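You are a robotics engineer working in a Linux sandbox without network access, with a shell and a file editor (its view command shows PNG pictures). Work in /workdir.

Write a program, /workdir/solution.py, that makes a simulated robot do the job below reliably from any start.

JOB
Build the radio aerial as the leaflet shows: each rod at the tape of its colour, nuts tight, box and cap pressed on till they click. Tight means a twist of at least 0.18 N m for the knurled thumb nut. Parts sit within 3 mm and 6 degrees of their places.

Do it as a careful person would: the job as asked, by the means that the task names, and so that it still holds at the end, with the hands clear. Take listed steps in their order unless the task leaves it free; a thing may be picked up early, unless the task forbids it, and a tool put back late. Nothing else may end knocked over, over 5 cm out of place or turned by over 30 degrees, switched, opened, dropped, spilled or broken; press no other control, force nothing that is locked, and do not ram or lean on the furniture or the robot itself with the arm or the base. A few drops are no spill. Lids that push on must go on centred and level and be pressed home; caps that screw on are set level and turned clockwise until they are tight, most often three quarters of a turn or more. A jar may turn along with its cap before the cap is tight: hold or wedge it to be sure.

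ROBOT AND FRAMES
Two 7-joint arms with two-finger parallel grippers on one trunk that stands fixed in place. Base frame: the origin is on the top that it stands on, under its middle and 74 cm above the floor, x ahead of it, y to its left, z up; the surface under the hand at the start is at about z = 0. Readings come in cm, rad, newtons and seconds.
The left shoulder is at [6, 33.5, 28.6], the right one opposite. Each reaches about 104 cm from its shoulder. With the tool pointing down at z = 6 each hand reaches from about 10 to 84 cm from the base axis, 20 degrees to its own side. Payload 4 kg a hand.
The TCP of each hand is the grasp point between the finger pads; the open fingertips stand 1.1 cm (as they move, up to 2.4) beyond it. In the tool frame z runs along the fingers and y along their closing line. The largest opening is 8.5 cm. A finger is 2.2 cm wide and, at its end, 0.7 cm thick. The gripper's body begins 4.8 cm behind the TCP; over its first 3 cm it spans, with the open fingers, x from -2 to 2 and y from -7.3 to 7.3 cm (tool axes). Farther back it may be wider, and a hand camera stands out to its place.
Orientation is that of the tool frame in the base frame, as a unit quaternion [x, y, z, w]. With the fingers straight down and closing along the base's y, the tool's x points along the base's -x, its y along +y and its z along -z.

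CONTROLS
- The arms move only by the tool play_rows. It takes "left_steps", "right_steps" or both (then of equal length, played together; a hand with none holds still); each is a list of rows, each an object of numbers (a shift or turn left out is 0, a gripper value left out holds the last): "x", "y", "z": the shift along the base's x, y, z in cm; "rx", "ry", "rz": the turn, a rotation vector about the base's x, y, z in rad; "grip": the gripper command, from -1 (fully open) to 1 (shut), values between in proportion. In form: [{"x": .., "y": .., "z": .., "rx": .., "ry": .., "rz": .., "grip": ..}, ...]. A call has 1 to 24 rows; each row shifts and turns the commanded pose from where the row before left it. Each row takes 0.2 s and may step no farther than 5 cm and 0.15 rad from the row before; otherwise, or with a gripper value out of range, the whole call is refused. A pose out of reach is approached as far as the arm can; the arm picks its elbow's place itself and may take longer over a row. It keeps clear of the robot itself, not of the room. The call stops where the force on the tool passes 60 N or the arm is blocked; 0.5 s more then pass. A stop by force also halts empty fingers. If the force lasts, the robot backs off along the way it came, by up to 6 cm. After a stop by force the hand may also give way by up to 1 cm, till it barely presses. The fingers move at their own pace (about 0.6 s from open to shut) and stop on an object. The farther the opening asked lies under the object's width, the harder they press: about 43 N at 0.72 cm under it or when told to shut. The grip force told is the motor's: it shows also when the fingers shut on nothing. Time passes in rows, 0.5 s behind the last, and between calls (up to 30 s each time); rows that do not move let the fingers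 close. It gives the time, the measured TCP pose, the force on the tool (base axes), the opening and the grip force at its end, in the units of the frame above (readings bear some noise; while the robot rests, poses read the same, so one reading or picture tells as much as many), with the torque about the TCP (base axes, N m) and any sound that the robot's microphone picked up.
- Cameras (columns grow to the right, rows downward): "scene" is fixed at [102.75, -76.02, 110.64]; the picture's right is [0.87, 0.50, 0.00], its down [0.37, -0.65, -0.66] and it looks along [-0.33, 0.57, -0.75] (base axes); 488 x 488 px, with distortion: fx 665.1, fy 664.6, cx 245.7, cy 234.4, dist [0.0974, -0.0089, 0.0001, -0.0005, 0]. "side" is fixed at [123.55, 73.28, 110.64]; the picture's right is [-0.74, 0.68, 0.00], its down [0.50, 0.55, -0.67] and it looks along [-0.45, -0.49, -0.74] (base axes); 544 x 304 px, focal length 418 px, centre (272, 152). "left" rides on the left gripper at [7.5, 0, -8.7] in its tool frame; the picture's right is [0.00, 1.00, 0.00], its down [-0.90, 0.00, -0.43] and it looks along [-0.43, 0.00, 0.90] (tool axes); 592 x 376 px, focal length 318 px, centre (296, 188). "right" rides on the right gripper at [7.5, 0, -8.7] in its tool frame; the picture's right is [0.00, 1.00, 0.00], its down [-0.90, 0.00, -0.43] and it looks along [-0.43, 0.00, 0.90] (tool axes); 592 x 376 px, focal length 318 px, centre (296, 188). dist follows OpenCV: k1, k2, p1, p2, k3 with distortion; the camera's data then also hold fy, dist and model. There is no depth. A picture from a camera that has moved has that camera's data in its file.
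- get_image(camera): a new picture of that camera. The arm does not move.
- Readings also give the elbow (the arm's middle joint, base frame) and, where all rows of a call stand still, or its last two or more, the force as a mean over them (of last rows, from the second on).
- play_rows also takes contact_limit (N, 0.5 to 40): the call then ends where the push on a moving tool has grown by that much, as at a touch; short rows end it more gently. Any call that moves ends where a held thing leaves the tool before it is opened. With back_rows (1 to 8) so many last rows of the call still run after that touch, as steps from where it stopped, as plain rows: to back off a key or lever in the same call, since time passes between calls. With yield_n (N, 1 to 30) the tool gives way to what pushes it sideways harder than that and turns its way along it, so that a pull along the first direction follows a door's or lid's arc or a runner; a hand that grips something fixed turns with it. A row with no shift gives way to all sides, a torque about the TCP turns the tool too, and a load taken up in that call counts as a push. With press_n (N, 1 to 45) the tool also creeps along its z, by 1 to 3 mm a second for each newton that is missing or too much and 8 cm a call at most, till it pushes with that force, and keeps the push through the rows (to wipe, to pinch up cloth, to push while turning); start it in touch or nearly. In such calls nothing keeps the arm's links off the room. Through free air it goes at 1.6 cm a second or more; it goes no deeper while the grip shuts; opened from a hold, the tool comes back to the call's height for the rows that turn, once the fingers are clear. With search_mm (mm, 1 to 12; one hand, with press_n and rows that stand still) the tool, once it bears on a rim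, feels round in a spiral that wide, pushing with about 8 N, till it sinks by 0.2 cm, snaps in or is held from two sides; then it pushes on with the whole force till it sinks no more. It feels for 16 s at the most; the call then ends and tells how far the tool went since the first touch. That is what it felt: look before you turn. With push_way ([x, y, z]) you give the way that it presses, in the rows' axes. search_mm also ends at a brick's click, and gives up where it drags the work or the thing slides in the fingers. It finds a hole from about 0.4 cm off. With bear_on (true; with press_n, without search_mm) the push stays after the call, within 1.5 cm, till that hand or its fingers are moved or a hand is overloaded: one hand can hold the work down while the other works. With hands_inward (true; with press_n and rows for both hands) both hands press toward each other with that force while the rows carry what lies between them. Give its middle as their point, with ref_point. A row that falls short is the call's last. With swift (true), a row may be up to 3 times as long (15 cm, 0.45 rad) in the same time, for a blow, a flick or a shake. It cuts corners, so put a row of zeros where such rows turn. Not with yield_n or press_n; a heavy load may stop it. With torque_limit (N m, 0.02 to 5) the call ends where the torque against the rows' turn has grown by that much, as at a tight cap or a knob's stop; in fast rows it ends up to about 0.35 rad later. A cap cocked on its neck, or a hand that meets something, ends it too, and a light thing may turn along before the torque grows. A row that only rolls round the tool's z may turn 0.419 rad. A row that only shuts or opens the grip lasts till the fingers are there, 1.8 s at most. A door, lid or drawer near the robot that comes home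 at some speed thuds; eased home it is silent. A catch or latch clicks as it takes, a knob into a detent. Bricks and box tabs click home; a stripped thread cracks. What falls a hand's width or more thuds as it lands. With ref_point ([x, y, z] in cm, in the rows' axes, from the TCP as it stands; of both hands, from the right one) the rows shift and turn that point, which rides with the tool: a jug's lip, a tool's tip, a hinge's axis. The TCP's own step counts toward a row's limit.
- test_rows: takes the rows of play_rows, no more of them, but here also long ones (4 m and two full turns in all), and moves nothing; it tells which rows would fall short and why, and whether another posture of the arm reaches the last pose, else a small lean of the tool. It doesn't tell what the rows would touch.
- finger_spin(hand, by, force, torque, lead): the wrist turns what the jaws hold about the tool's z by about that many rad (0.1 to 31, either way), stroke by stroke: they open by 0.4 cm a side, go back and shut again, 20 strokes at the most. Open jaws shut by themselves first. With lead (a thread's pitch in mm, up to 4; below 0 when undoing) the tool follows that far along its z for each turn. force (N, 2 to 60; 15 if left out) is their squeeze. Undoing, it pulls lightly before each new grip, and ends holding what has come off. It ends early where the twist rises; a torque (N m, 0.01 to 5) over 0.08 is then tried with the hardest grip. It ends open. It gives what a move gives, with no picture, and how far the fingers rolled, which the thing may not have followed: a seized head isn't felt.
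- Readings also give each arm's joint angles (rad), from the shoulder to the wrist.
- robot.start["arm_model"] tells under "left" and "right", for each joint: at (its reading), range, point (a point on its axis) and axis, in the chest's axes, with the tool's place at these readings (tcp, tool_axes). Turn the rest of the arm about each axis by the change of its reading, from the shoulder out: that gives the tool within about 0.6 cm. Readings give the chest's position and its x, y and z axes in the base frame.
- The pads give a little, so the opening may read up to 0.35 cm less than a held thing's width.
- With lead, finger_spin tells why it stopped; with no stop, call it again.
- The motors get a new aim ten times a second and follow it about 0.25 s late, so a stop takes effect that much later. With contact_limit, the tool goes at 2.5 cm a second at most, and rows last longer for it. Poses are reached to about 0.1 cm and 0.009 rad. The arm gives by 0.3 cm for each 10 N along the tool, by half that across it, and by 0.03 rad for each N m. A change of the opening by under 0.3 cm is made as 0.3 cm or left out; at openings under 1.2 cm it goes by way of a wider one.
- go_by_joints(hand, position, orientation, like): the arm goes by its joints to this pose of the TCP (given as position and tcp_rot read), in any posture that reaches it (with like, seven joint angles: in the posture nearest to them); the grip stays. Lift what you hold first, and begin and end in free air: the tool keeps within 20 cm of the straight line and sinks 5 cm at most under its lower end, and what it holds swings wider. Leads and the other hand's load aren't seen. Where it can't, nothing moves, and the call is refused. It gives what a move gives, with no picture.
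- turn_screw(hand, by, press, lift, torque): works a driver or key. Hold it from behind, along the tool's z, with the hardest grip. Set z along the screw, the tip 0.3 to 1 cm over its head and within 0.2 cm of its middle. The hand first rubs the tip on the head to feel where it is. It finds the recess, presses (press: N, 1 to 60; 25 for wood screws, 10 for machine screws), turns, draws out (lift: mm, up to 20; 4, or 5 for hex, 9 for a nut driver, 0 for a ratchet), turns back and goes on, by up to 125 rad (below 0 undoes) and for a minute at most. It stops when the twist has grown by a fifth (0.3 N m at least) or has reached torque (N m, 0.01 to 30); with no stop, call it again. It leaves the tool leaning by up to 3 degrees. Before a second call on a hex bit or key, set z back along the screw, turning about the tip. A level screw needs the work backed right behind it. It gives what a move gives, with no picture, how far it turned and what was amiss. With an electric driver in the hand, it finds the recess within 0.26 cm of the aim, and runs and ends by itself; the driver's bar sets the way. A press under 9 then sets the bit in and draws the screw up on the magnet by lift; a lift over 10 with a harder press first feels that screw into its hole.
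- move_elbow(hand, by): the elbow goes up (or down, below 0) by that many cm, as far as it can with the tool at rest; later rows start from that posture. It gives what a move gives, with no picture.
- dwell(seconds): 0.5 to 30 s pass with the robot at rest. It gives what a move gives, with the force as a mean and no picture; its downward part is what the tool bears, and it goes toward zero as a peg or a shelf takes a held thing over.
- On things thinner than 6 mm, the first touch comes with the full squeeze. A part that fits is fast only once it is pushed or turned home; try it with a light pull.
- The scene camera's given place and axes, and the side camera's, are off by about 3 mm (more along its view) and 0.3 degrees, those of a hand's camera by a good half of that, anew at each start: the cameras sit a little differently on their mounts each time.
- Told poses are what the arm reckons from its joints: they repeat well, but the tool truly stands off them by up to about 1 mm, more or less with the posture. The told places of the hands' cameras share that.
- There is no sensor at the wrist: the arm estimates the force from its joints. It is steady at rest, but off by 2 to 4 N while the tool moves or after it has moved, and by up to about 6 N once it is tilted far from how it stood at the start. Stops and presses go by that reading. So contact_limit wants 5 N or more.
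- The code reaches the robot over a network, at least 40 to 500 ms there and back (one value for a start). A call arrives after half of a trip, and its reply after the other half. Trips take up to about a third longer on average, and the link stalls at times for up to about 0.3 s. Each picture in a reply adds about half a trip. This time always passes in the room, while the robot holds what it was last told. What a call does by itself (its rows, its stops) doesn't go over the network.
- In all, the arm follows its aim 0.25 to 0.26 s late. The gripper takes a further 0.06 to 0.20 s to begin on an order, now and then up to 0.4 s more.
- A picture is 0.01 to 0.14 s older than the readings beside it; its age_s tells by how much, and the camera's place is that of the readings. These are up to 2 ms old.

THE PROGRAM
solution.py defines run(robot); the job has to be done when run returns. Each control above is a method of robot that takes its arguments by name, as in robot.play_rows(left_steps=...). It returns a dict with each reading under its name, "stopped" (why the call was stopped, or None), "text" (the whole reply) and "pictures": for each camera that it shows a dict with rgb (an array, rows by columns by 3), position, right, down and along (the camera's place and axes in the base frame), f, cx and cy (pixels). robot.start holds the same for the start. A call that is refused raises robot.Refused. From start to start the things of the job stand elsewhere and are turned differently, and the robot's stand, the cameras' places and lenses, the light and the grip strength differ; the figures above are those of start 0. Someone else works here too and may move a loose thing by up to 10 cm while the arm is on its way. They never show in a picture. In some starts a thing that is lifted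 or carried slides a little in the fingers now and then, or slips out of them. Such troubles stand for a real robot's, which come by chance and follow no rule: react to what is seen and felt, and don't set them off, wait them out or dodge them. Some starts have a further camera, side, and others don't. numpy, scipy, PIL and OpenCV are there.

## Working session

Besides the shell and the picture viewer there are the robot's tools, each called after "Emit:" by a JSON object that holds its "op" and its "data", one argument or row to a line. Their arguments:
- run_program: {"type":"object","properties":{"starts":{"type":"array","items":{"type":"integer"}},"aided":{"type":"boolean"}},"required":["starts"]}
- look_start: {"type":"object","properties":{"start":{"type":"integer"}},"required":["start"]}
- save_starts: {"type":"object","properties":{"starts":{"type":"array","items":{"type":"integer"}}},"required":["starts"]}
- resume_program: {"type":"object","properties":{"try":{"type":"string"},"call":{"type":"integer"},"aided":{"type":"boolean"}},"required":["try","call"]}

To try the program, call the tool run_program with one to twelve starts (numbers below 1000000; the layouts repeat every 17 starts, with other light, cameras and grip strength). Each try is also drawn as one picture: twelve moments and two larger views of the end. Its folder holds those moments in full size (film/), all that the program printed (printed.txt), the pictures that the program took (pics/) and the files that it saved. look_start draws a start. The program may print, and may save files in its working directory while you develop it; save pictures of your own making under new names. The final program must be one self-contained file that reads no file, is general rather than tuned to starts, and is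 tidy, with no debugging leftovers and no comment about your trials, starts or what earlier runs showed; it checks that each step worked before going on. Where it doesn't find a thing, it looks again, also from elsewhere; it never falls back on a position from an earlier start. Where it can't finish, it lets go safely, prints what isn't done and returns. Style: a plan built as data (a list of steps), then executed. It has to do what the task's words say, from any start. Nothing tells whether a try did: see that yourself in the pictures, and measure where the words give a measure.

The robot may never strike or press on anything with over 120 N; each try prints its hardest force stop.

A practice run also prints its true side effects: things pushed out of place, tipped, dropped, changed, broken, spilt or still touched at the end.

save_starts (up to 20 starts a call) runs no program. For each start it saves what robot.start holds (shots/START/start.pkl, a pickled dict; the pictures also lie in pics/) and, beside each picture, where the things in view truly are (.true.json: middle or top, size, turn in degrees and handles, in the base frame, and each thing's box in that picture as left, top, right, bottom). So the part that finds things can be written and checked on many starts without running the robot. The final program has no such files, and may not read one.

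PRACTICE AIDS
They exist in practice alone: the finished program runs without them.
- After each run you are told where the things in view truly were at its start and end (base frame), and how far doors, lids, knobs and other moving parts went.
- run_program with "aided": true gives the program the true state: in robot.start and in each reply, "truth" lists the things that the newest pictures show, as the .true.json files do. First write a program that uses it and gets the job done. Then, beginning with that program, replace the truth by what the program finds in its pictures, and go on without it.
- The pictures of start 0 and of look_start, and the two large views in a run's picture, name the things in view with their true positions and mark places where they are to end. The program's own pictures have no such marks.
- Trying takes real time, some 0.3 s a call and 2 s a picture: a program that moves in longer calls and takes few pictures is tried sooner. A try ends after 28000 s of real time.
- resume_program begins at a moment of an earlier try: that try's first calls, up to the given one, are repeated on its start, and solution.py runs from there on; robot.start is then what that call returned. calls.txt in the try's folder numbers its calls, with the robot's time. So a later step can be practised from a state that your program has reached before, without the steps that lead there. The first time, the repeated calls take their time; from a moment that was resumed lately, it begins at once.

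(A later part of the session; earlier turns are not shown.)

```bash
cd /workdir; cat src/40_find.py; cat src/20_things.py
```

```text
# ---------------------------------------------------------------- finding the board and the leaflet

TINTS = {"red": (0.9, -0.45, -0.45), "yellow": (0.55, 0.25, -0.8), "green": (-0.45, 0.8, -0.35), "blue": (-0.6, -0.15, 0.8)}


def tint(rgb):
    """A colour without its brightness."""
    return (rgb - rgb.mean(-1, keepdims=True)) / (rgb.mean(-1, keepdims=True) + 20)


def tape_tints(boom, views):
    """The colour of each tape against the bare metal beside it, from the view that shows it best."""
    found = np.zeros((len(TAPES), 3))
    for view, (i, u) in itertools.product(views, enumerate(TAPES)):
        points = apply(boom, grid([u - 1.3, u, u + 1.3], [-0.4, 0, 0.4], BOOM_TOP))
        if view.shows(points.reshape(-1, 3)).all():
            before, tape, after = tint(view.colours(view.project(points)).mean(0))
            found[i] = max(found[i], tape - (before + after) / 2, key=norm)
    return found


def tape_colours(boom, views):
    """The tapes' colours in their order along the boom, or None if they don't show clearly."""
    found = tape_tints(boom, views)
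    likeness = lambda names: [found[i] @ TINTS[name] for i, name in enumerate(names)]
    names = max(itertools.permutations(TINTS), key=lambda names: sum(likeness(names)))
    return names if min(likeness(names)) > 0.12 else None


def find_board(views):
    """The boom's frame, from the board's outline, darker and bluer than the table, and from the boom on it."""
    rim = belt(np.column_stack([BOARD.low[0], BOARD.high[0]]), 2, BOARD_TOP, 4)
    out = np.cross(rim[:, 3:], Z) / norm(rim[:, 3:])[:, None]
    found = shift(50, 0)
    for step, steps, yaws in ((2, 20, np.arange(0, np.pi, 0.07)), (0.7, 4, np.arange(-4, 5) * 0.02), (0.25, 4, np.arange(-3, 4) * 0.007)):
        span = np.arange(-steps, steps + 1) * step
        shifts, guesses = grid(span, span).reshape(-1, 1, 3), []
        for yaw in yaws:
            T, score = found @ turn(yaw * Z), 0
            for view in views:
                inner, outer = (sample(view.rgb, view.project(apply(T, rim[:, :3] + side * (step + 0.3) * out) + shifts))
                                for side in (-1, 1))
                score = score + (ramp(outer.sum(-1) / (inner.sum(-1) + 1), 1.1, 1.5) * inner.any(-1)
                                 * ramp((tint(inner) - tint(outer)) @ (-0.5, -0.5, 1), 0, 0.1)).sum(-1)
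            guesses.append((score.max(), at(T, T[:3, 3] + shifts[score.argmax(), 0])))
        score, found = max(guesses, key=lambda guess: guess[0])
    if score < 0.25 * len(rim):
        return None
    ways = [refit_boom(found @ turn(a * Z), views) for a in (0, np.pi)]
    return max(ways, key=lambda way: norm(tape_tints(way.pose, views)).sum()).pose


def refit_boom(T, views, blinds=()):
    """The boom near a pose that may be a tape's width off."""
    fits = [fit(BOOM, T @ shift(x, y), views, (1, 1, 0.03, 0.001, 0.001, 0.02), blinds, (5, 4, 3, 2))
            for x in np.linspace(-1.6, 1.6, 9) for y in (-0.3, 0.3)]
    return max(fits, key=lambda f: f.share)


def find_leaflet(boom, views):
    """The leaflet's foot: it stands between the board and the robot, its face towards the board."""
    shifts = grid(np.arange(-24, 28, 1.5), np.arange(14, 34, 1.0)).reshape(-1, 3) @ boom[:3, :3].T
    edges = belt(np.column_stack([LEAFLET.low[0], LEAFLET.high[0]]), 1, 0, 1.5)
    guesses = []
    for yaw in np.arange(-0.44, 0.45, 0.04):
        T = boom @ turn(yaw * Z) @ LEAFLET_LEAN
        score = sum(view.support(*view.trace(edges, T, shifts[:, None]), 3) / view.focal[0] * view.eye[2] for view in views)
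        guesses.append((score.max(), at(T, T[:3, 3] + shifts[score.argmax()])))
    guesses.sort(key=lambda guess: -guess[0])
    fits = [fit(LEAFLET, T, views, (2, 2, 0.05, 0.003, 0.003, 0.05), axes=boom, reaches=(6, 5, 4, 3)) for _, T in guesses[:5]]
    return max(fits, key=lambda f: f.length * (f.share - 0.15)).pose @ inverse(LEAFLET_LEAN)


# ---------------------------------------------------------------- the things of the job

BOARD_TOP, BOOM_TOP = 0.9, 4.5
BOARD_HALF = np.array([43.0, 16.0])
STUDS = (-17.0, -7.0, 5.0, 17.0)
TAPES = (-14.8, -9.2, 2.8, 14.8)
PIN = -1.0
NOTCHES, NOTCH_HEIGHT = (25.4, 30.2, 35.0, 39.8), 2.57      # of the rod rack
TUBE = 0.9


def make_boom():
    bar = ((-20, 20), (-0.975, 0.975), (2.55, BOOM_TOP - 0.05))
    studs = [((u, 0, 6.2), 2, 0.29, 1.8) for u in STUDS]
    tapes = [belt(bar, 0, u + side * 0.66) for u in TAPES for side in (-1, 1)]
    return Shape([bar], studs + [((PIN, 0, 4.78), 2, 0.49, 0.34)], tapes)


def make_cradle():
    blocks = [((u - 1.1, u + 1.1), v, (BOARD_TOP, 4.08)) for u in (-12, 11) for v in ((-3, -1.1), (1.1, 3))]
    return Shape(blocks + mirrored(((20.15, 21.25), (-1.95, 1.95), (BOARD_TOP, 3.65)), 0), step=0.4)


def make_leaflet():
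    """In the frame of its printed face, which leans back from the middle of its lower edge."""
    return Shape([((-21, 21), (0, 0.3), (0, 29.7))], step=0.7)


def make_saddle():
    plate = ((-1.295, 1.295), (-1.79, 1.79), (-0.29, 0.47))
    legs = mirrored((plate[0], (1.07, 1.79), (-1.08, -0.29)), 1)
    walls = mirrored(((0.78, 1.295), plate[1], (0.47, 1.08)), 0)
    return Shape([plate] + legs + walls, marks=[ring((0, 0, z), 0.36, step=0.1) for z in plate[2]])


def make_rod(length):
    block = ((-0.68, 0.68), (-1.97, 1.97), (-0.54, 0.54))
    tips = [((0, end * (length / 2 - 1.56), 0), 1, 0.53, 1.47) for end in (-1, 1)]
    holes = [ring((0, 0, z), 0.345, step=0.1) for z in block[2]]
    return Shape([block], tips, holes, shiny=[((0, 0, 0), 1, TUBE / 2, length / 2 - 0.3)])


def make_nut():
    holes = [ring((0, 0, -0.7), 0.35, step=0.1), ring((0, 0, 0.68), 0.295, step=0.1)]
    return Shape(drums=[((0, 0, 0.22), 2, 1.31, 0.38)], marks=holes + [ring((0, 0, -0.7), 0.62)],
                 shiny=[((0, 0, -0.2), 2, 1.15, 0.15), ((0, 0, -0.5), 2, 0.62, 0.2)])


def make_box():
    body = ((-1.98, 1.98), (-1.77, 1.77), (-1.73, 1.05))
    rails = mirrored((body[0], (1.07, 1.77), (-2.49, -1.73)), 1)
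    marks = [belt(body, 2, -1.73), belt(body, 2, -0.76), ring((0, 0, 2.5), 0.6)]
    return Shape([body] + rails, [((0, 0, 1.72), 2, 0.74, 0.67)], marks)


def make_cap():
    return Shape(drums=[((0, 0, 0), 2, 1.165, 0.91)], marks=[ring((0, 0, -0.91), 0.78)])


def fingertip(opening):
    """How far the fingertips stand beyond the TCP."""
    return float(np.sqrt(5.75 ** 2 - (opening / 2 - 0.55) ** 2)) - 3.3


def make_pads(opening):
    """The lines of the finger pads that the hand's own camera sees."""
    w, t = opening / 2, fingertip(opening)
    lines = [((1.075, 0.157, -3.6), (1.075, 0.157, -0.6)), ((1.075, 0.675, -3.6), (1.075, 0.675, -0.6)),
             ((1.075, 0.2, -3.711), (1.075, 0.6, -3.711)), ((0.92, 0.15, -0.062), (0.92, 0.6, -0.062)),
             ((-1.128, 0.012, -3.4), (-1.128, 0.012, -0.6))]
    return Shape(marks=[line(*(np.array(ends) + (0, w, t)) * (1, side, 1), 0.08) for ends in lines for side in (-1, 1)])


@lru_cache(maxsize=None)
def make_hand(opening, whole=True):
    """The fingers and their links; if whole, also the camera and the wrist."""
    w, t = opening / 2, fingertip(opening)
    knuckles = max(6.2, w + 3.1)
    boxes = (mirrored(((-1.1, 1.1), (w, w + 0.72), (t - 3.8, t)), 1)
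             + mirrored(((-0.7, 0.7), (w + 0.7, w + 1.4), (t - 3.8, t - 1.0)), 1)
             + mirrored(((-1.9, 1.9), (w + 0.1, w + 1.6), (t - 7.0, t - 3.8)), 1)
             + mirrored(((-1.4, 1.4), (w + 0.1, w + 3.1), (t - 7.0, t - 4.5)), 1)
             + [((-2, 2), (-knuckles, knuckles), (-9.5, t - 6.8))])
    if not whole:
        return Shape(boxes, step=5)
    boxes += [((5.5, 10.5), (-2, 2), (-12, -7.2)), ((-5.5, 9), (-5, 5), (-18, -11.5))]
    return Shape(boxes, shiny=[((0, 0, -21), 2, 4.7, 14.6)], step=0.5)


MOUNT = pose(np.array([[0, -0.9027, -0.4303], [1, 0, 0], [0, -0.4303, 0.9027]]), (7.5, 0, -8.7))
LEAFLET_LEAN = turn(-0.468 * X)
BOOM, CRADLE, LEAFLET = make_boom(), make_cradle(), make_leaflet()
BOARD = Shape([((-BOARD_HALF[0], BOARD_HALF[0]), (-BOARD_HALF[1], BOARD_HALF[1]), (-0.1, BOARD_TOP))], step=1)
RACK = Shape(mirrored(((23.3, 41.9), (6.5, 7.5), (BOARD_TOP, 2.9)), 1), step=0.5)
POSTS = Shape(shiny=[((x, y, 18), 2, 6.5, 18) for x, y in ((0, 0), (6, 33.5), (6, -33.5))], step=0.8)
LEAFLET_STAND = Shape([((-21, 21), (0, 19.3), (0, 0.3)), ((-16, 16), (9, 19.3), (0, 17))], step=1)


@dataclass(eq=False)
class Kind:
    name: str
    shape: Shape
    size: tuple             # overall, along its own axes
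    colour: str
    closing: tuple          # the axes along which the fingers may close on it
    hold: float             # how far above its middle it is held
    depths: tuple           # how far the fingertips may reach past that point
    proof: tuple            # the least that a picture must bear out: of its edges, of its colour, and of both
    count: int = 1
    round: bool = False

    def twins(self, count=12):
        """The turns that leave it looking the same."""
        if self.round:
            return [turn(a * Z) for a in np.arange(count) * 2 * np.pi / count]
        twins = [np.eye(4), turn(np.pi * Z)]
        return twins + [T @ turn(np.pi * Y) for T in twins] if self.name == "rod" else twins


@dataclass(eq=False)
class Part:
    kind: Kind
    pose: np.ndarray
    seen_from: float = np.inf       # the distance of the nearest look at it
    failures: int = 0

    @property
    def place(self):
        return self.pose[:3, 3]

    @property
    def solid(self):
        return self.kind.shape, self.pose

    def distance_to(self, point):
        return self.kind.shape.distance(apply(inverse(self.pose), [point]))[0]


SADDLE = Kind("saddle", make_saddle(), (2.6, 3.6, 2.2), "dark", (0, 1), 0.1, (0.55, 0.1), (0.45, 0.4, 0.92), count=4)
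NUT = Kind("nut", make_nut(), (2.7, 2.7, 1.4), "gold", (0,), 0.2, (0.5, 0.25, 0.0), (0.47, 0.38, 0.95), count=4, round=True)
BOX = Kind("box", make_box(), (4.0, 3.6, 5.0), "grey", (1, 0), -0.3, (0.7, 0.2), (0.48, 0.25, 0.88))
CAP = Kind("cap", make_cap(), (2.4, 2.4, 1.9), "orange", (0,), 0.0, (0.4, 0.1), (0.55, 0.5, 1.05), round=True)
RODS = {colour: Kind("rod", make_rod(length), (1.4, length, 1.1), colour, (0,), 0.0, (0.15, -0.05), (0.42, 0, 0))
        for colour, length in (("red", 31.4), ("yellow", 29.4), ("green", 27.4), ("blue", 26.0))}
```

```bash
cd /workdir; cat src/80_job.py; sed -n 30,200p runs/031_start76/log.txt | cut -c1-170
```

```text
# ---------------------------------------------------------------- the job

@dataclass(frozen=True, eq=False)
class Step:
    """One part goes down on a post of the aerial."""
    name: str
    kind: Kind
    seat: tuple             # its middle once it is in place: along the boom, and up
    rise: float             # how far above the seat it meets the post's top
    short: float            # how far above the seat it is let go
    finish: str = "check"   # what is done with it there: "check", "screw" or "snap"

    @property
    def pose(self):
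        return shift(self.seat[0], 0, self.seat[1])


def make_plan(tapes):
    """The leaflet's steps; the tapes' colours tell which stud each rod belongs on."""
    studs = dict(zip(tapes, STUDS))
    return ([Step(f"saddle at the {colour} tape", SADDLE, (u, 4.8), 3.6, 0.1) for colour, u in studs.items()]
            + [Step(f"{colour} rod", RODS[colour], (studs[colour], 5.81), 2.85, 0.38) for colour in ("red", "yellow", "green", "blue")]
            + [Step(f"thumb nut on the {colour} rod", NUT, (u, 7.05), 1.75, 0.55, "screw") for colour, u in studs.items()]
            + [Step("feed box", BOX, (PIN, 6.23), 0.8, 0.1, "snap"), Step("weather cap", CAP, (PIN, 8.3), 1.4, 0.1, "snap")])


TRIES = 16                  # for each step
TIGHT = 0.32                # N m
NUDGES = [(0, 0), (0, 0), (0.13, 0), (-0.13, 0), (0, 0.12), (0, -0.12), (0.25, 0), (-0.25, 0)]
SURVEY = [((32, 0), (8, 16)), ((2, 6), (22, 14)), ((-32, -3), (15, 16)), ((-32, 24), (15, 12)), ((-8, -9), (14, 10))]


class Builder:
    """Carries out the steps, and looks and tries again where one doesn't work."""

    def __init__(self, robot):
        self.robot = robot
        readings = dict(robot.start)
        self.arms = [Arm(robot, name, readings) for name in ("left", "right")]
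        self.active = self.arms[0]
        self.bench = None

    # ---- getting about

    def park(self, arm):
        if norm(arm.tool[:3, 3] - arm.parking()[:3, 3]) > 3:
            self.travel(arm, arm.parking())
        if arm.contorted:
            arm.straighten()

    def use(self, arm):
        """Gets the other arm out of this one's way."""
        for other in self.arms:
            if other is not arm:
                self.park(other)
        self.active = arm or self.active

    def travel(self, arm, T):
        way = clear_way(self.bench, arm, arm.stance(T), low=arm.held is not None)
        if way is None:
            raise Trouble(f"there is no clear way for the {arm.name} hand")
        arm.follow(way, 3.0 if arm.held else 4.5)

    def can_go(self, arm, poses):
        way = clear_way(self.bench, arm, arm.stance(poses[0]))
        return way is not None and arm.can_follow(way + [arm.stance(T) for T in poses[1:]])

    def look_at(self, points, distance, liked=None, variety=0):
        for arm, T in itertools.islice(outlooks(self.bench, self.arms, liked or self.active, points, distance, variety), 12):
            self.use(arm)
            if self.can_go(arm, [T]):
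                self.travel(arm, T)
                arm.set_opening(WIDEST if distance > 30 else max(arm.opening, 6.0))
                return arm.look()
        raise Trouble("no hand gets a view of the place")

    # ---- finding things

    def fixed_views(self):
        names = [name for name in self.robot.start["pictures"] if name not in ("left", "right")]
        return [View(self.robot.get_image(camera=name)["pictures"][name]) for name in names]

    def find_bench(self):
        """Finds the board, the leaflet and the parts, and gives the tapes' colours."""
        fixed = [View(picture) for name, picture in self.robot.start["pictures"].items() if name not in ("left", "right")]
        views = fixed + [arm.view for arm in self.arms]
        boom = find_board(views)
        for attempt in range(3):
            if boom is None:
                for arm in self.arms:
                    here, there = arm.now(), arm.stance(shift(4 * attempt, -12 * arm.side * attempt, 3) @ arm.parking())
                    arm.follow([np.array([*here[:2], max(here[2], there[2]), *here[3:]]), there], 4.5)
                fixed = self.fixed_views()
                views = fixed + [arm.look() for arm in self.arms]
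                boom = find_board(views)
        if boom is None:
            raise Trouble("the board with the boom is not to be seen")
        self.bench = Bench(boom, find_leaflet(boom, views))
        for arm in self.arms:
            here = arm.now()
            arm.follow([arm.drawn_in(np.array([*here[:2], max(here[2], 34), *here[3:]]))], 4.5)
        self.use(None)
        fixed = self.fixed_views()
        for variety in range(3):
            views = fixed + [self.view_of(region, 42 - 4 * variety, variety) for region in SURVEY]
            self.bench.boom = self.bench.cradle = levelled(refit_boom(self.bench.boom, views[len(fixed):], self.bench.aerial()[1:]).pose)
            self.bench.leaflet = find_leaflet(self.bench.boom, views)
            for view in views[len(fixed):]:
                self.bench.update(view)
            tapes = tape_colours(self.bench.boom, views[len(fixed):])
            if tapes:
                return tapes
        raise Trouble("the tapes' colours are not clear")

    def view_of(self, region, distance, variety):
        (x, y), (half_x, half_y) = region
        points = apply(self.bench.boom, grid(x + np.linspace(-half_x, half_x, 5), y + np.linspace(-half_y, half_y, 5), 2).reshape(-1, 3))
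        return self.look_at(points, distance, variety=variety)

    def candidates(self, kind):
        """The loose parts of a kind: least troublesome first, then those that the aerial will hem in, then by the way to the rack."""
        def order(part):
            x, y, _ = apply(inverse(self.bench.boom), part.place)
            return part.failures // 2, min(np.hypot(x - u, y) for u in STUDS) > 7, x
        return sorted((part for part in self.bench.loose if part.kind is kind), key=order)

    def find(self, kind, last_seen):
        """A loose part of this kind; if none is known, it is looked for, first where it was last."""
        regions = [(apply(inverse(self.bench.boom), last_seen)[:2], (13, 13))] if last_seen is not None else []
        for variety, region in itertools.product(range(4), regions + SURVEY):
            if not self.candidates(kind):
                self.bench.update(self.view_of(region, 42 - 3.5 * variety, variety))
        for variety in range(3):
            for along in (-13, 0, 13) if kind.name != "rod" and not self.candidates(kind) else ():
                view = self.view_of(((along, 0), (8, 3)), 27, variety)
                self.bench.discover(kind, view, self.bench.colours(view, on_top=True), on_top=True)
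        if not self.candidates(kind):
            raise LookupError(f"no loose {kind.name} is to be seen")
        return self.candidates(kind)[0]

    def inspect(self, part, seat):
        """Looks at a part from close by, with the hand that is likely to take it."""
        liked = max(self.arms, key=lambda arm: (arm.reaches(at(DOWN, part.place + 4 * Z), -7), arm.reaches(at(DOWN, seat[:3, 3] + 7 * Z)),
                                                arm is self.active))
        points, distance = part.place + grid((-3, 0, 3), (-3, 0, 3)).reshape(-1, 3), 21
        if part.kind.name == "rod":
            points, distance = np.vstack([points[::2]] + 3 * [tips(part.kind, part.pose)]), 24
        self.bench.update(self.look_at(points, distance, liked, part.failures), part)
        if part not in self.bench.loose:
            raise Trouble(f"the {part.kind.name} is not where it was")

    # ---- taking and setting down

    def choose(self, planner, moves):
        """The first of the moves that the arm can make."""
        for move in moves:
            pick, put = planner.part.pose @ move.grasp, move.goal @ move.grasp
            self.use(move.arm)
            if self.can_go(move.arm, [backed_off(pick, STAND_OFF), pick, shift(z=4) @ pick, shift(z=5) @ put, put, backed_off(put, 4.5)]):
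                return move
            planner.refusals[move.arm, move.final] += 1
        return None

    def pick(self, part, move):
        arm, planned = move.arm, part.pose
        arm.set_opening(move.opening)
        self.travel(arm, backed_off(part.pose @ move.grasp, STAND_OFF))
        view = arm.look()
        found = self.bench.refit(part, view, self.bench.colours(view), True)
        if found is None:
            self.bench.update(view, part)
            raise Trouble(f"the {part.kind.name} is not where it was")
        part.pose = min((found.pose @ twin for twin in part.kind.twins(72)), key=lambda T: norm(rotvec(T @ inverse(planned))))
        if move.width == TUBE:      # from here, the rod's roll shows less well than it did
            part.pose = at(turn(swing(planned[:3, 1], part.pose[:3, 1] * np.sign(planned[:3, 1] @ part.pose[:3, 1]))) @ planned, part.place)
        T = part.pose @ move.grasp
        beside, above = self.bench.room(make_hand(round(move.opening, 1)), T, self.bench.cloud(part))
        if norm(part.place - planned[:3, 3]) > 1.2 or norm(rotvec(part.pose @ inverse(planned))) > 0.3 or beside < 0:
            raise Trouble(f"the {part.kind.name} lies otherwise than it seemed")
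        T = shift(z=max(0.15 - above, 0)) @ T
        arm.glide(backed_off(T, STAND_OFF - 0.5))
        if arm.creep(T, 0.45) > 0.35:
            raise Trouble(f"the fingers met something on their way to the {part.kind.name}")
        arm.set_opening(move.width - SQUEEZE)
        if not arm.grips or abs(arm.opening - move.width) > 0.25:
            arm.set_opening(max(move.opening, arm.opening + 0.8))
            raise Trouble(f"the fingers did not close on the {part.kind.name} as they should")
        miss = apply(inverse(arm.tool), (part.pose @ move.grasp)[:3, 3])
        arm.held, arm.grasp = part, move.grasp @ shift(-miss[0], 0, -miss[2])
        self.bench.loose.remove(part)
        arm.glide(shift(z=CARRY) @ arm.tool, 1.2)

    def check_grasp(self, arm, view):
        """Measures how the part sits in the fingers. Gives it as a blind for other things."""
        shape, expected = arm.held.kind.shape, view.tool @ inverse(arm.grasp)
        as_taken = fit(shape, expected, [view], (0.3, 0.02, 0.008, 0.003, 0.006, 0.003), reaches=(6, 4, 3, 2, 2), axes=view.tool)
        starts = [as_taken.pose]
        if as_taken.share < 0.6:
            starts += [at(turn(pitch * view.tool[:3, 1]) @ expected, expected[:3, 3] + view.tool[:3, :3] @ (x, 0, z))
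                       for x in (-0.5, 0, 0.5) for z in (-0.4, 0, 0.4, 0.8) for pitch in (-0.25, 0, 0.25)]
        slid = max((fit(shape, T, [view], (0.5, 0.02, 0.3, 0.005, 0.2, 0.005), reaches=(5, 4, 3, 2, 2), axes=view.tool) for T in starts), key=merit)
        differs = norm(slid.pose[:3, 3] - as_taken.pose[:3, 3]) > 0.25 or angle(slid.pose[:3, 2], as_taken.pose[:3, 2]) > 0.08
        found = slid if differs and slid.share > max(as_taken.share + 0.15, 0.55) else as_taken
        if found.share > 0.35:
            arm.grasp = inverse(found.pose) @ view.tool
        return [(shape, view.tool @ inverse(arm.grasp))]

    def let_go(self, arm, gap=1.0):
        """Opens the fingers and draws them back. Gives the part, at the pose where it was let go."""
        part, arm.held = arm.held, None
        part.pose = arm.tool @ inverse(arm.grasp)
        arm.set_opening(arm.opening + gap)
        return part

    def put_down(self, arm, goal):
        self.travel(arm, shift(z=CARRY) @ goal @ arm.grasp)
        view = arm.look()
        self.bench.update(view, held=self.check_grasp(arm, view))
        if self.bench.room(arm.held.kind.shape, goal, self.bench.cloud(fixed=False))[0] < 0.8:
            raise Trouble("the place to set the part down is taken")
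        arm.glide(shift(z=1.5) @ goal @ arm.grasp)
        arm.creep(shift(z=-0.25) @ goal @ arm.grasp, 0.2)
        part = self.let_go(arm)
        part.pose, part.seen_from = at(goal, (*part.place[:2], goal[2, 3])), 21
        self.bench.loose.append(part)
        arm.back_off(STAND_OFF)

    def push(self, planner):
        """Pushes a hemmed-in part out into the open. Tells whether there was a way to."""
        pushes = list(itertools.islice(planner.pushes(), 1 + planner.part.failures))
        for arm, T, slide in reversed(pushes):
            self.use(arm)
            arm.set_opening(0)
            if self.can_go(arm, [backed_off(T, STAND_OFF), T, shift(*slide) @ T]):
                self.travel(arm, backed_off(T, STAND_OFF))
                if arm.creep(T, 0.3) < 0.8:
                    arm.creep(shift(*slide) @ T, 0.25)
                    planner.part.pose = shift(*(arm.tool - T)[:2, 3]) @ planner.part.pose
                arm.back_off(4.5)
                return True
        return False

    # ---- mounting

    def seat(self, step, near):
        """The part's pose on its seat, turned as nearly as may be like the pose near."""
        T = self.bench.boom @ step.pose
        for below, local in self.bench.mounted.items():
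            if step.kind.name == "rod" and below.kind is SADDLE and below.seat[0] == step.seat[0]:
                T = at(self.bench.boom @ local, T[:3, 3])
        if step.kind.round:
            return at(turn(swing(near[:3, 2], T[:3, 2])) @ near, T[:3, 3])
        return min((T @ twin for twin in step.kind.twins()), key=lambda T: norm(rotvec(T @ inverse(near))))

    def thread_on(self, arm, step, goal):
        """Lowers the held part over its post. At a touch it backs off, measures again and tries a little to the side."""
        height = step.rise + 1.3
        self.travel(arm, shift(z=height) @ self.seat(step, goal) @ arm.grasp)
        for attempt, nudge in enumerate(NUDGES):
            view = arm.look()
            if not self.bench.track_boom(view, self.check_grasp(arm, view)):
                raise Trouble("the boom is not where it was")
            seated = self.seat(step, goal) @ arm.grasp
            if tilt(seated @ DOWN) > 0.55:
                raise Trouble(f"the {step.kind.name} has turned in the fingers")
            seated = shift(*(seated[:3, :2] @ nudge * (1, 1, 0))) @ seated
            above = lambda: arm.tool[2, 3] - seated[2, 3]
            for level in (height - 0.3, height - 0.7, height - 1.0):
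                if level > step.rise + 0.2 or level == height - 0.3:
                    arm.creep(shift(z=level) @ seated, 0.2)
            if attempt and norm((arm.tool - seated)[:2, 3]) > 0.6:
                raise Trouble("the hand does not get over the post")
            if above() > step.rise - 0.4:
                arm.creep(shift(z=max(step.rise - 0.5, step.short)) @ seated, 0.1)
            for _ in range(3):
                before = above()
                if step.short + 0.15 < before < step.rise - 0.3:
                    arm.creep(shift(z=step.short) @ seated, 0.2)
                if above() > before - 0.15:
                    break
            if above() < step.short + 0.22 or (above() < step.short + 0.7 and attempt and self.is_threaded(arm, step, goal)):
                return
            height = above() + 1.0
            arm.glide(shift(z=1.0) @ arm.tool, 0.5)
        raise Trouble(f"the {step.kind.name} does not go on")

    def is_threaded(self, arm, step, goal):
        """Whether a part that the hand can't lower any more is well down its post, as it is if it has slid in the fingers."""
        local = self.measure_seated(arm, step, goal)
        return local is not None and local[2, 3] < step.seat[1] + min(step.short + 0.45, step.rise - 0.35)

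    def measure_seated(self, arm, step, expected):
        """Looks at a part on its post, and gives its pose in the boom's frame, or None if it isn't there."""
        view = arm.look()
        self.bench.track_boom(view)
        seat, blinds = self.seat(step, expected), self.bench.aerial(without=step)
        fits = [fit(step.kind.shape, shift(z=z) @ seat, [view], (0.03, 0.03, 0.5, 0.01, 0.01, 0.06), blinds, (4, 3, 2, 2))
                for z in (0, 0.3, 0.6, 0.9)]
        found = max(fits, key=merit)
        return inverse(self.bench.boom) @ found.pose if found.share > 0.4 else None

    def go_over(self, place, opening, twist):
        """Brings a hand, pointing straight down, to this place. Gives the arm."""
        for arm in sorted(self.arms, key=lambda arm: arm is not self.active):
            stances = [arm.stance(at(turn(a * Z) @ DOWN, place)) for a in np.arange(12) * np.pi / 6]
            middle = np.mean([stance[6] for stance in stances])
            for stance in sorted(stances, key=lambda stance: abs(stance[6] - arm.now()[6] - twist)):
                T = tool_at(stance)
                if abs(stance[6] - middle) < 1.7 and arm.reaches(T):
                    self.use(arm)
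                    arm.set_opening(opening)
                    if self.can_go(arm, [T]):
                        self.travel(arm, T)
                        return arm
        raise Trouble("no hand gets over the place")

    def look_over(self, step, opening):
        """Brings a hand over a mounted part and measures it. Gives the arm, and the part's pose in the boom's frame."""
        expected = self.bench.boom @ self.bench.mounted[step]
        for twist in (0, 1.2, -1.2):
            arm = self.go_over(expected[:3, 3] + (step.kind.size[2] / 2 + 6) * Z, opening, twist)
            local = self.measure_seated(arm, step, expected)
            if local is not None:
                return arm, local
        del self.bench.mounted[step]
        raise Trouble(f"the {step.kind.name} is not on its post")

    def screw(self, step):
        """Runs the nut down and tightens it."""
        arm, local = self.look_over(step, 4.0)
        grip = (NUT.hold - NUT.depths[0] + fingertip(NUT.size[0])) * Z
        T = at(turn(swing(arm.tool[:3, 2], -Z)) @ arm.tool, apply(self.bench.boom, (step.seat[0], 0, local[2, 3])) + grip)
        for level in (1.5, 0.4, 0):
            arm.creep(shift(z=level) @ T, 0.4)
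        for _ in range(5):
            stopped = arm.call("finger_spin", hand=arm.name, by=31.0, torque=TIGHT, lead=1.0)
            if stopped:
                break
        arm.set_opening(4.0)
        arm.back_off(4.5)
        if "twist" not in (stopped or "") or self.look_over(step, 4.0)[1][2, 3] > step.seat[1] + 0.25:
            raise Trouble("the nut does not tighten")

    def press(self, arm, forces, further=0):
        """Presses down with growing force, and at last so many small steps further, till a click is heard."""
        down = [0, 0, -1]
        for force in forces:
            if not arm.clicked:
                arm.play([{}] * 6, press_n=force, push_way=down)
        if further and not arm.clicked:
            arm.play([{"z": -0.1}] * further)
        arm.play([{}] * 7, press_n=5, push_way=down)

    def snap(self, step):
        """Presses a part home with the shut fingertips."""
        if self.active.clicked:
            return
        arm, _ = self.look_over(step, 4.0)
        top = apply(self.bench.boom, (step.seat[0], 0, step.kind.shape.bounds[1][2] + step.seat[1]))
        T = at(turn(swing(arm.tool[:3, 2], -Z)) @ arm.tool, top + fingertip(0) * Z)
        arm.set_opening(0)
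        arm.glide(shift(z=2) @ T)
        arm.creep(T, 0.2)
        self.press(arm, (25, 35, 45), further=5)
        arm.back_off(3.5)
        if not arm.clicked:
            raise Trouble(f"the {step.kind.name} does not click")

    def check(self, step):
        """Makes sure that a part has sunk down to its seat."""
        local = self.measure_seated(self.active, step, self.bench.boom @ self.bench.mounted[step])
        if local is None or local[2, 3] > step.seat[1] + 0.3:
            _, local = self.look_over(step, 4.0)
        if local[2, 3] > step.seat[1] + 0.3:
            del self.bench.mounted[step]
            self.bench.loose.append(Part(step.kind, self.bench.boom @ local, 21))
            raise Trouble(f"the {step.kind.name} does not sit as it should")
        self.bench.mounted[step] = at(flattened(step.kind, local), step.pose[:3, 3])

    def mount(self, arm, step, goal):
        """Sets the held part on its post, and presses it if it snaps on."""
        self.thread_on(arm, step, goal)
        if step.finish == "snap":
            arm.set_opening(0)
            self.press(arm, (14, 20, 26))
        part = self.let_go(arm)
        self.bench.mounted[step] = inverse(self.bench.boom) @ self.seat(step, part.pose)
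        arm.back_off(4.5)

    # ---- a whole step

    def advance(self, part, step):
        """Makes one move: the part to its seat or to a better place, or a neighbour out of its way."""
        seat = shift(z=step.short) @ self.bench.boom @ step.pose
        self.inspect(part, seat)
        planner = Planner(self.bench, self.arms, self.active, part)
        move = self.choose(planner, planner.first_moves(seat))
        if move is None and part.failures:
            move = self.choose(planner, planner.moves_aside())
        if move is None and part.failures and self.push(planner):
            return
        others = [other for other in self.bench.loose if other is not part and norm(other.place - part.place) < 9]
        if move is None and others and part.failures:
            part = min(others, key=lambda other: norm(other.place - part.place))
            self.inspect(part, part.pose)
            planner = Planner(self.bench, self.arms, self.active, part)
            move = self.choose(planner, planner.moves_aside())
        if move is None:
            raise Trouble(f"no hand can take the {part.kind.name}")
        self.pick(part, move)
        if move.final:
            self.mount(move.arm, step, move.goal)
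        else:
            self.put_down(move.arm, move.goal)

    def recover(self):
        """Gets the working hand free, and sets down what it holds."""
        arm = self.active
        if arm.tool[2, 3] < 12.5:
            arm.rise(min(5, 13 - arm.tool[2, 3]))
        if arm.held:
            planner = Planner(self.bench, [arm], arm, arm.held)
            for goal in itertools.islice(planner.resting_places(arm), 12):
                if self.can_go(arm, [shift(z=5) @ goal @ arm.grasp, goal @ arm.grasp]):
                    return self.put_down(arm, goal)
            raise Trouble(f"there is no place to set the {arm.held.kind.name} down")
        if arm.contorted:
            self.park(arm)

    def do(self, step):
        part, last_seen, trouble = None, None, None
        for arm in self.arms:
            arm.clicked = False
        for _ in range(TRIES):
            try:
                if trouble:
                    self.recover()
                if step in self.bench.mounted:
                    return getattr(self, step.finish)(step)
                if trouble or part not in self.bench.loose:
                    before, part = part, self.find(step.kind, last_seen)
                    if before is not None and norm(part.place - before.place) < 2:
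                        part.failures = max(part.failures, before.failures)
                trouble = None
                self.advance(part, step)
            except (Trouble, self.robot.Refused) as error:
                trouble = error
                if part is not None:
                    part.failures, part.seen_from = part.failures + 1, CLOSE + 1
                    last_seen = part.place if part in self.bench.loose else self.active.tool[:3, 3]
        raise LookupError(str(trouble or f"the {step.kind.name} does not get nearer to its place"))

    def withdraw(self):
        """Sets down what is held and takes both hands clear of the aerial."""
        for act in (self.recover, lambda: self.use(None)):
            try:
                act()
            except (Trouble, self.robot.Refused) as error:
                print(f"While withdrawing: {error}.")


def run(robot):
    builder, plan, done = Builder(robot), [], 0
    try:
        plan = make_plan(builder.find_bench())
        for step in plan:
            builder.do(step)
            done += 1
        print("The aerial is built.")
    except Exception as error:      # whatever went wrong, the hands must let go safely
        print(f"Not done ({error}): {', '.join(step.name for step in plan[done:]) or 'the whole job'}.")
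    if builder.bench is not None:
        builder.withdraw()
  21   38.3   + new saddle [73.32 -8.8   1.98] yaw 131 tilt 0  (err [-0.18 -0.   -0.02] true yaw -49.0 tilt 0)
  21   38.3  > view_of
  23   72.0    . play_r l 13  p [61.21 43.9  28.83] F [1.5, -0.6, -0.7] w 8.52 g 0.0 q7 1.487  
  24   72.0  > view_of
  26   75.0    . play_r l 9  p [59.62 17.94 28.81] F [0.0, 1.1, 0.2] w 8.52 g 0.0 q7 0.042  
  27   75.0  > view_of
  29   77.9    . play_r l 8  p [58.78 -9.7  28.79] F [1.0, 0.1, 1.1] w 8.52 g 0.1 q7 0.166  
  30   77.9  > view_of
  32   80.5    . play_r l 6  p [ 39.87 -18.61  28.76] F [1.0, 1.6, 0.6] w 8.52 g 0.2 q7 -0.187  
  33   80.5  > view_of
  35   83.8    . play_r l 11  p [68.95  9.81 29.5 ] F [1.0, -0.7, -1.7] w 8.52 g 0.0 q7 -0.037  
  36   83.8   - gone saddle [65.41 50.5   2.19] yaw 32 tilt 90  (err [14.11 45.9   0.19] true yaw -160.0 tilt 0)
  36   83.8   + new saddle [57.82 36.17  2.2 ] yaw -80 tilt 90  (err [ 6.52 31.57  0.2 ] true yaw -160.0 tilt 0)
  36   83.8   + new nut [57.51  8.35  2.3 ] yaw 180 tilt 100  (err [ 3.01 23.85  0.7 ] true yaw 90.0 tilt 0)
  36   83.8   + new cap [56.88 -2.62  2.06] yaw -90 tilt 90  (err [-8.32 18.58  0.16] true yaw 111.0 tilt 0)
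  36   83.8  > view_of
  38  117.8    . play_r l 17  p [57.02 46.14 25.02] F [2.0, -1.4, -0.3] w 8.52 g 0.1 q7 2.306  
  39  117.8  > view_of
  41  120.8    . play_r l 9  p [49.31 20.46 25.04] F [-0.2, 1.3, -0.3] w 8.52 g 0.0 q7 2.683  
  42  120.8  > view_of
  44  123.8    . play_r l 8  p [55.52 -8.59 23.64] F [0.2, 1.0, 0.0] w 8.52 g 0.1 q7 2.747  
  45  123.8  > view_of
  47  126.3    . play_r l 7  p [ 31.14 -13.45  25.09] F [2.0, 0.6, 0.8] w 8.52 g 0.1 q7 1.899  
  48  126.3  > view_of
  50  129.7    . play_r l 11  p [64.34 10.49 24.99] F [-0.2, 1.3, -0.8] w 8.52 g 0.0 q7 2.684  
  51  129.7   ~ moved saddle [58.43 36.07  2.19] yaw 62 tilt 90  (err [ 7.13 31.47  0.19] true yaw -160.0 tilt 0)
  51  129.7   + new saddle [51.57 55.08  2.2 ] yaw -135 tilt 90  (err [ 0.27 50.48  0.2 ] true yaw -160.0 tilt 0)
  51  129.7   + new saddle [51.55 50.2   2.19] yaw 110 tilt 90  (err [ 0.25 45.6   0.19] true yaw -160.0 tilt 0)
  51  129.7   - gone saddle [58.43 36.07  2.19] yaw 62 tilt 90  (err [ 7.13 31.47  0.19] true yaw -160.0 tilt 0)
  51  129.7   - gone nut [57.51  8.35  2.3 ] yaw 180 tilt 100  (err [ 3.01 23.85  0.7 ] true yaw 90.0 tilt 0)
  51  129.7   - gone cap [56.88 -2.62  2.06] yaw -90 tilt 90  (err [-8.32 18.58  0.16] true yaw 111.0 tilt 0)
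  51  129.7   + new cap [55.88 29.32  2.15] yaw -77 tilt 84  (err [-9.32 50.52  0.25] true yaw 111.0 tilt 0)
  51  129.7   + new nut [58.12  8.59  2.21] yaw 1 tilt 90  (err [-3.38 24.09  0.61] true yaw 90.0 tilt 0)
  51  129.7   + new cap [55.74  5.64  2.07] yaw 90 tilt 90  (err [-9.46 26.84  0.17] true yaw 111.0 tilt 0)
  51  129.7   + new cap [57.99  2.3   2.26] yaw -180 tilt 105  (err [-7.21 23.5   0.36] true yaw 111.0 tilt 0)
  51  129.7   + new saddle [57.92 -0.31  2.58] yaw 88 tilt 90  (err [4.52 0.39 0.58] true yaw 95.0 tilt 0)
  51  129.7   + new saddle [57.99 18.83  2.66] yaw 89 tilt 90  (err [ 6.69 14.23  0.66] true yaw -160.0 tilt 0)
  51  129.7   + new saddle [58.   24.42  2.52] yaw -88 tilt 90  (err [ 6.7  19.82  0.52] true yaw -160.0 tilt 0)
  51  129.7 TROUBLE the tapes' colours are not clear @ find_bench < g < run
  51  129.7  > withdraw
  51  129.7  > recover
  52  163.6    . play_r l 15  p [44.28 50.59 37.99] F [1.9, -0.4, 0.0] w 8.52 g 0.1 q7 1.689  
  52  163.6 END cpu 116
```

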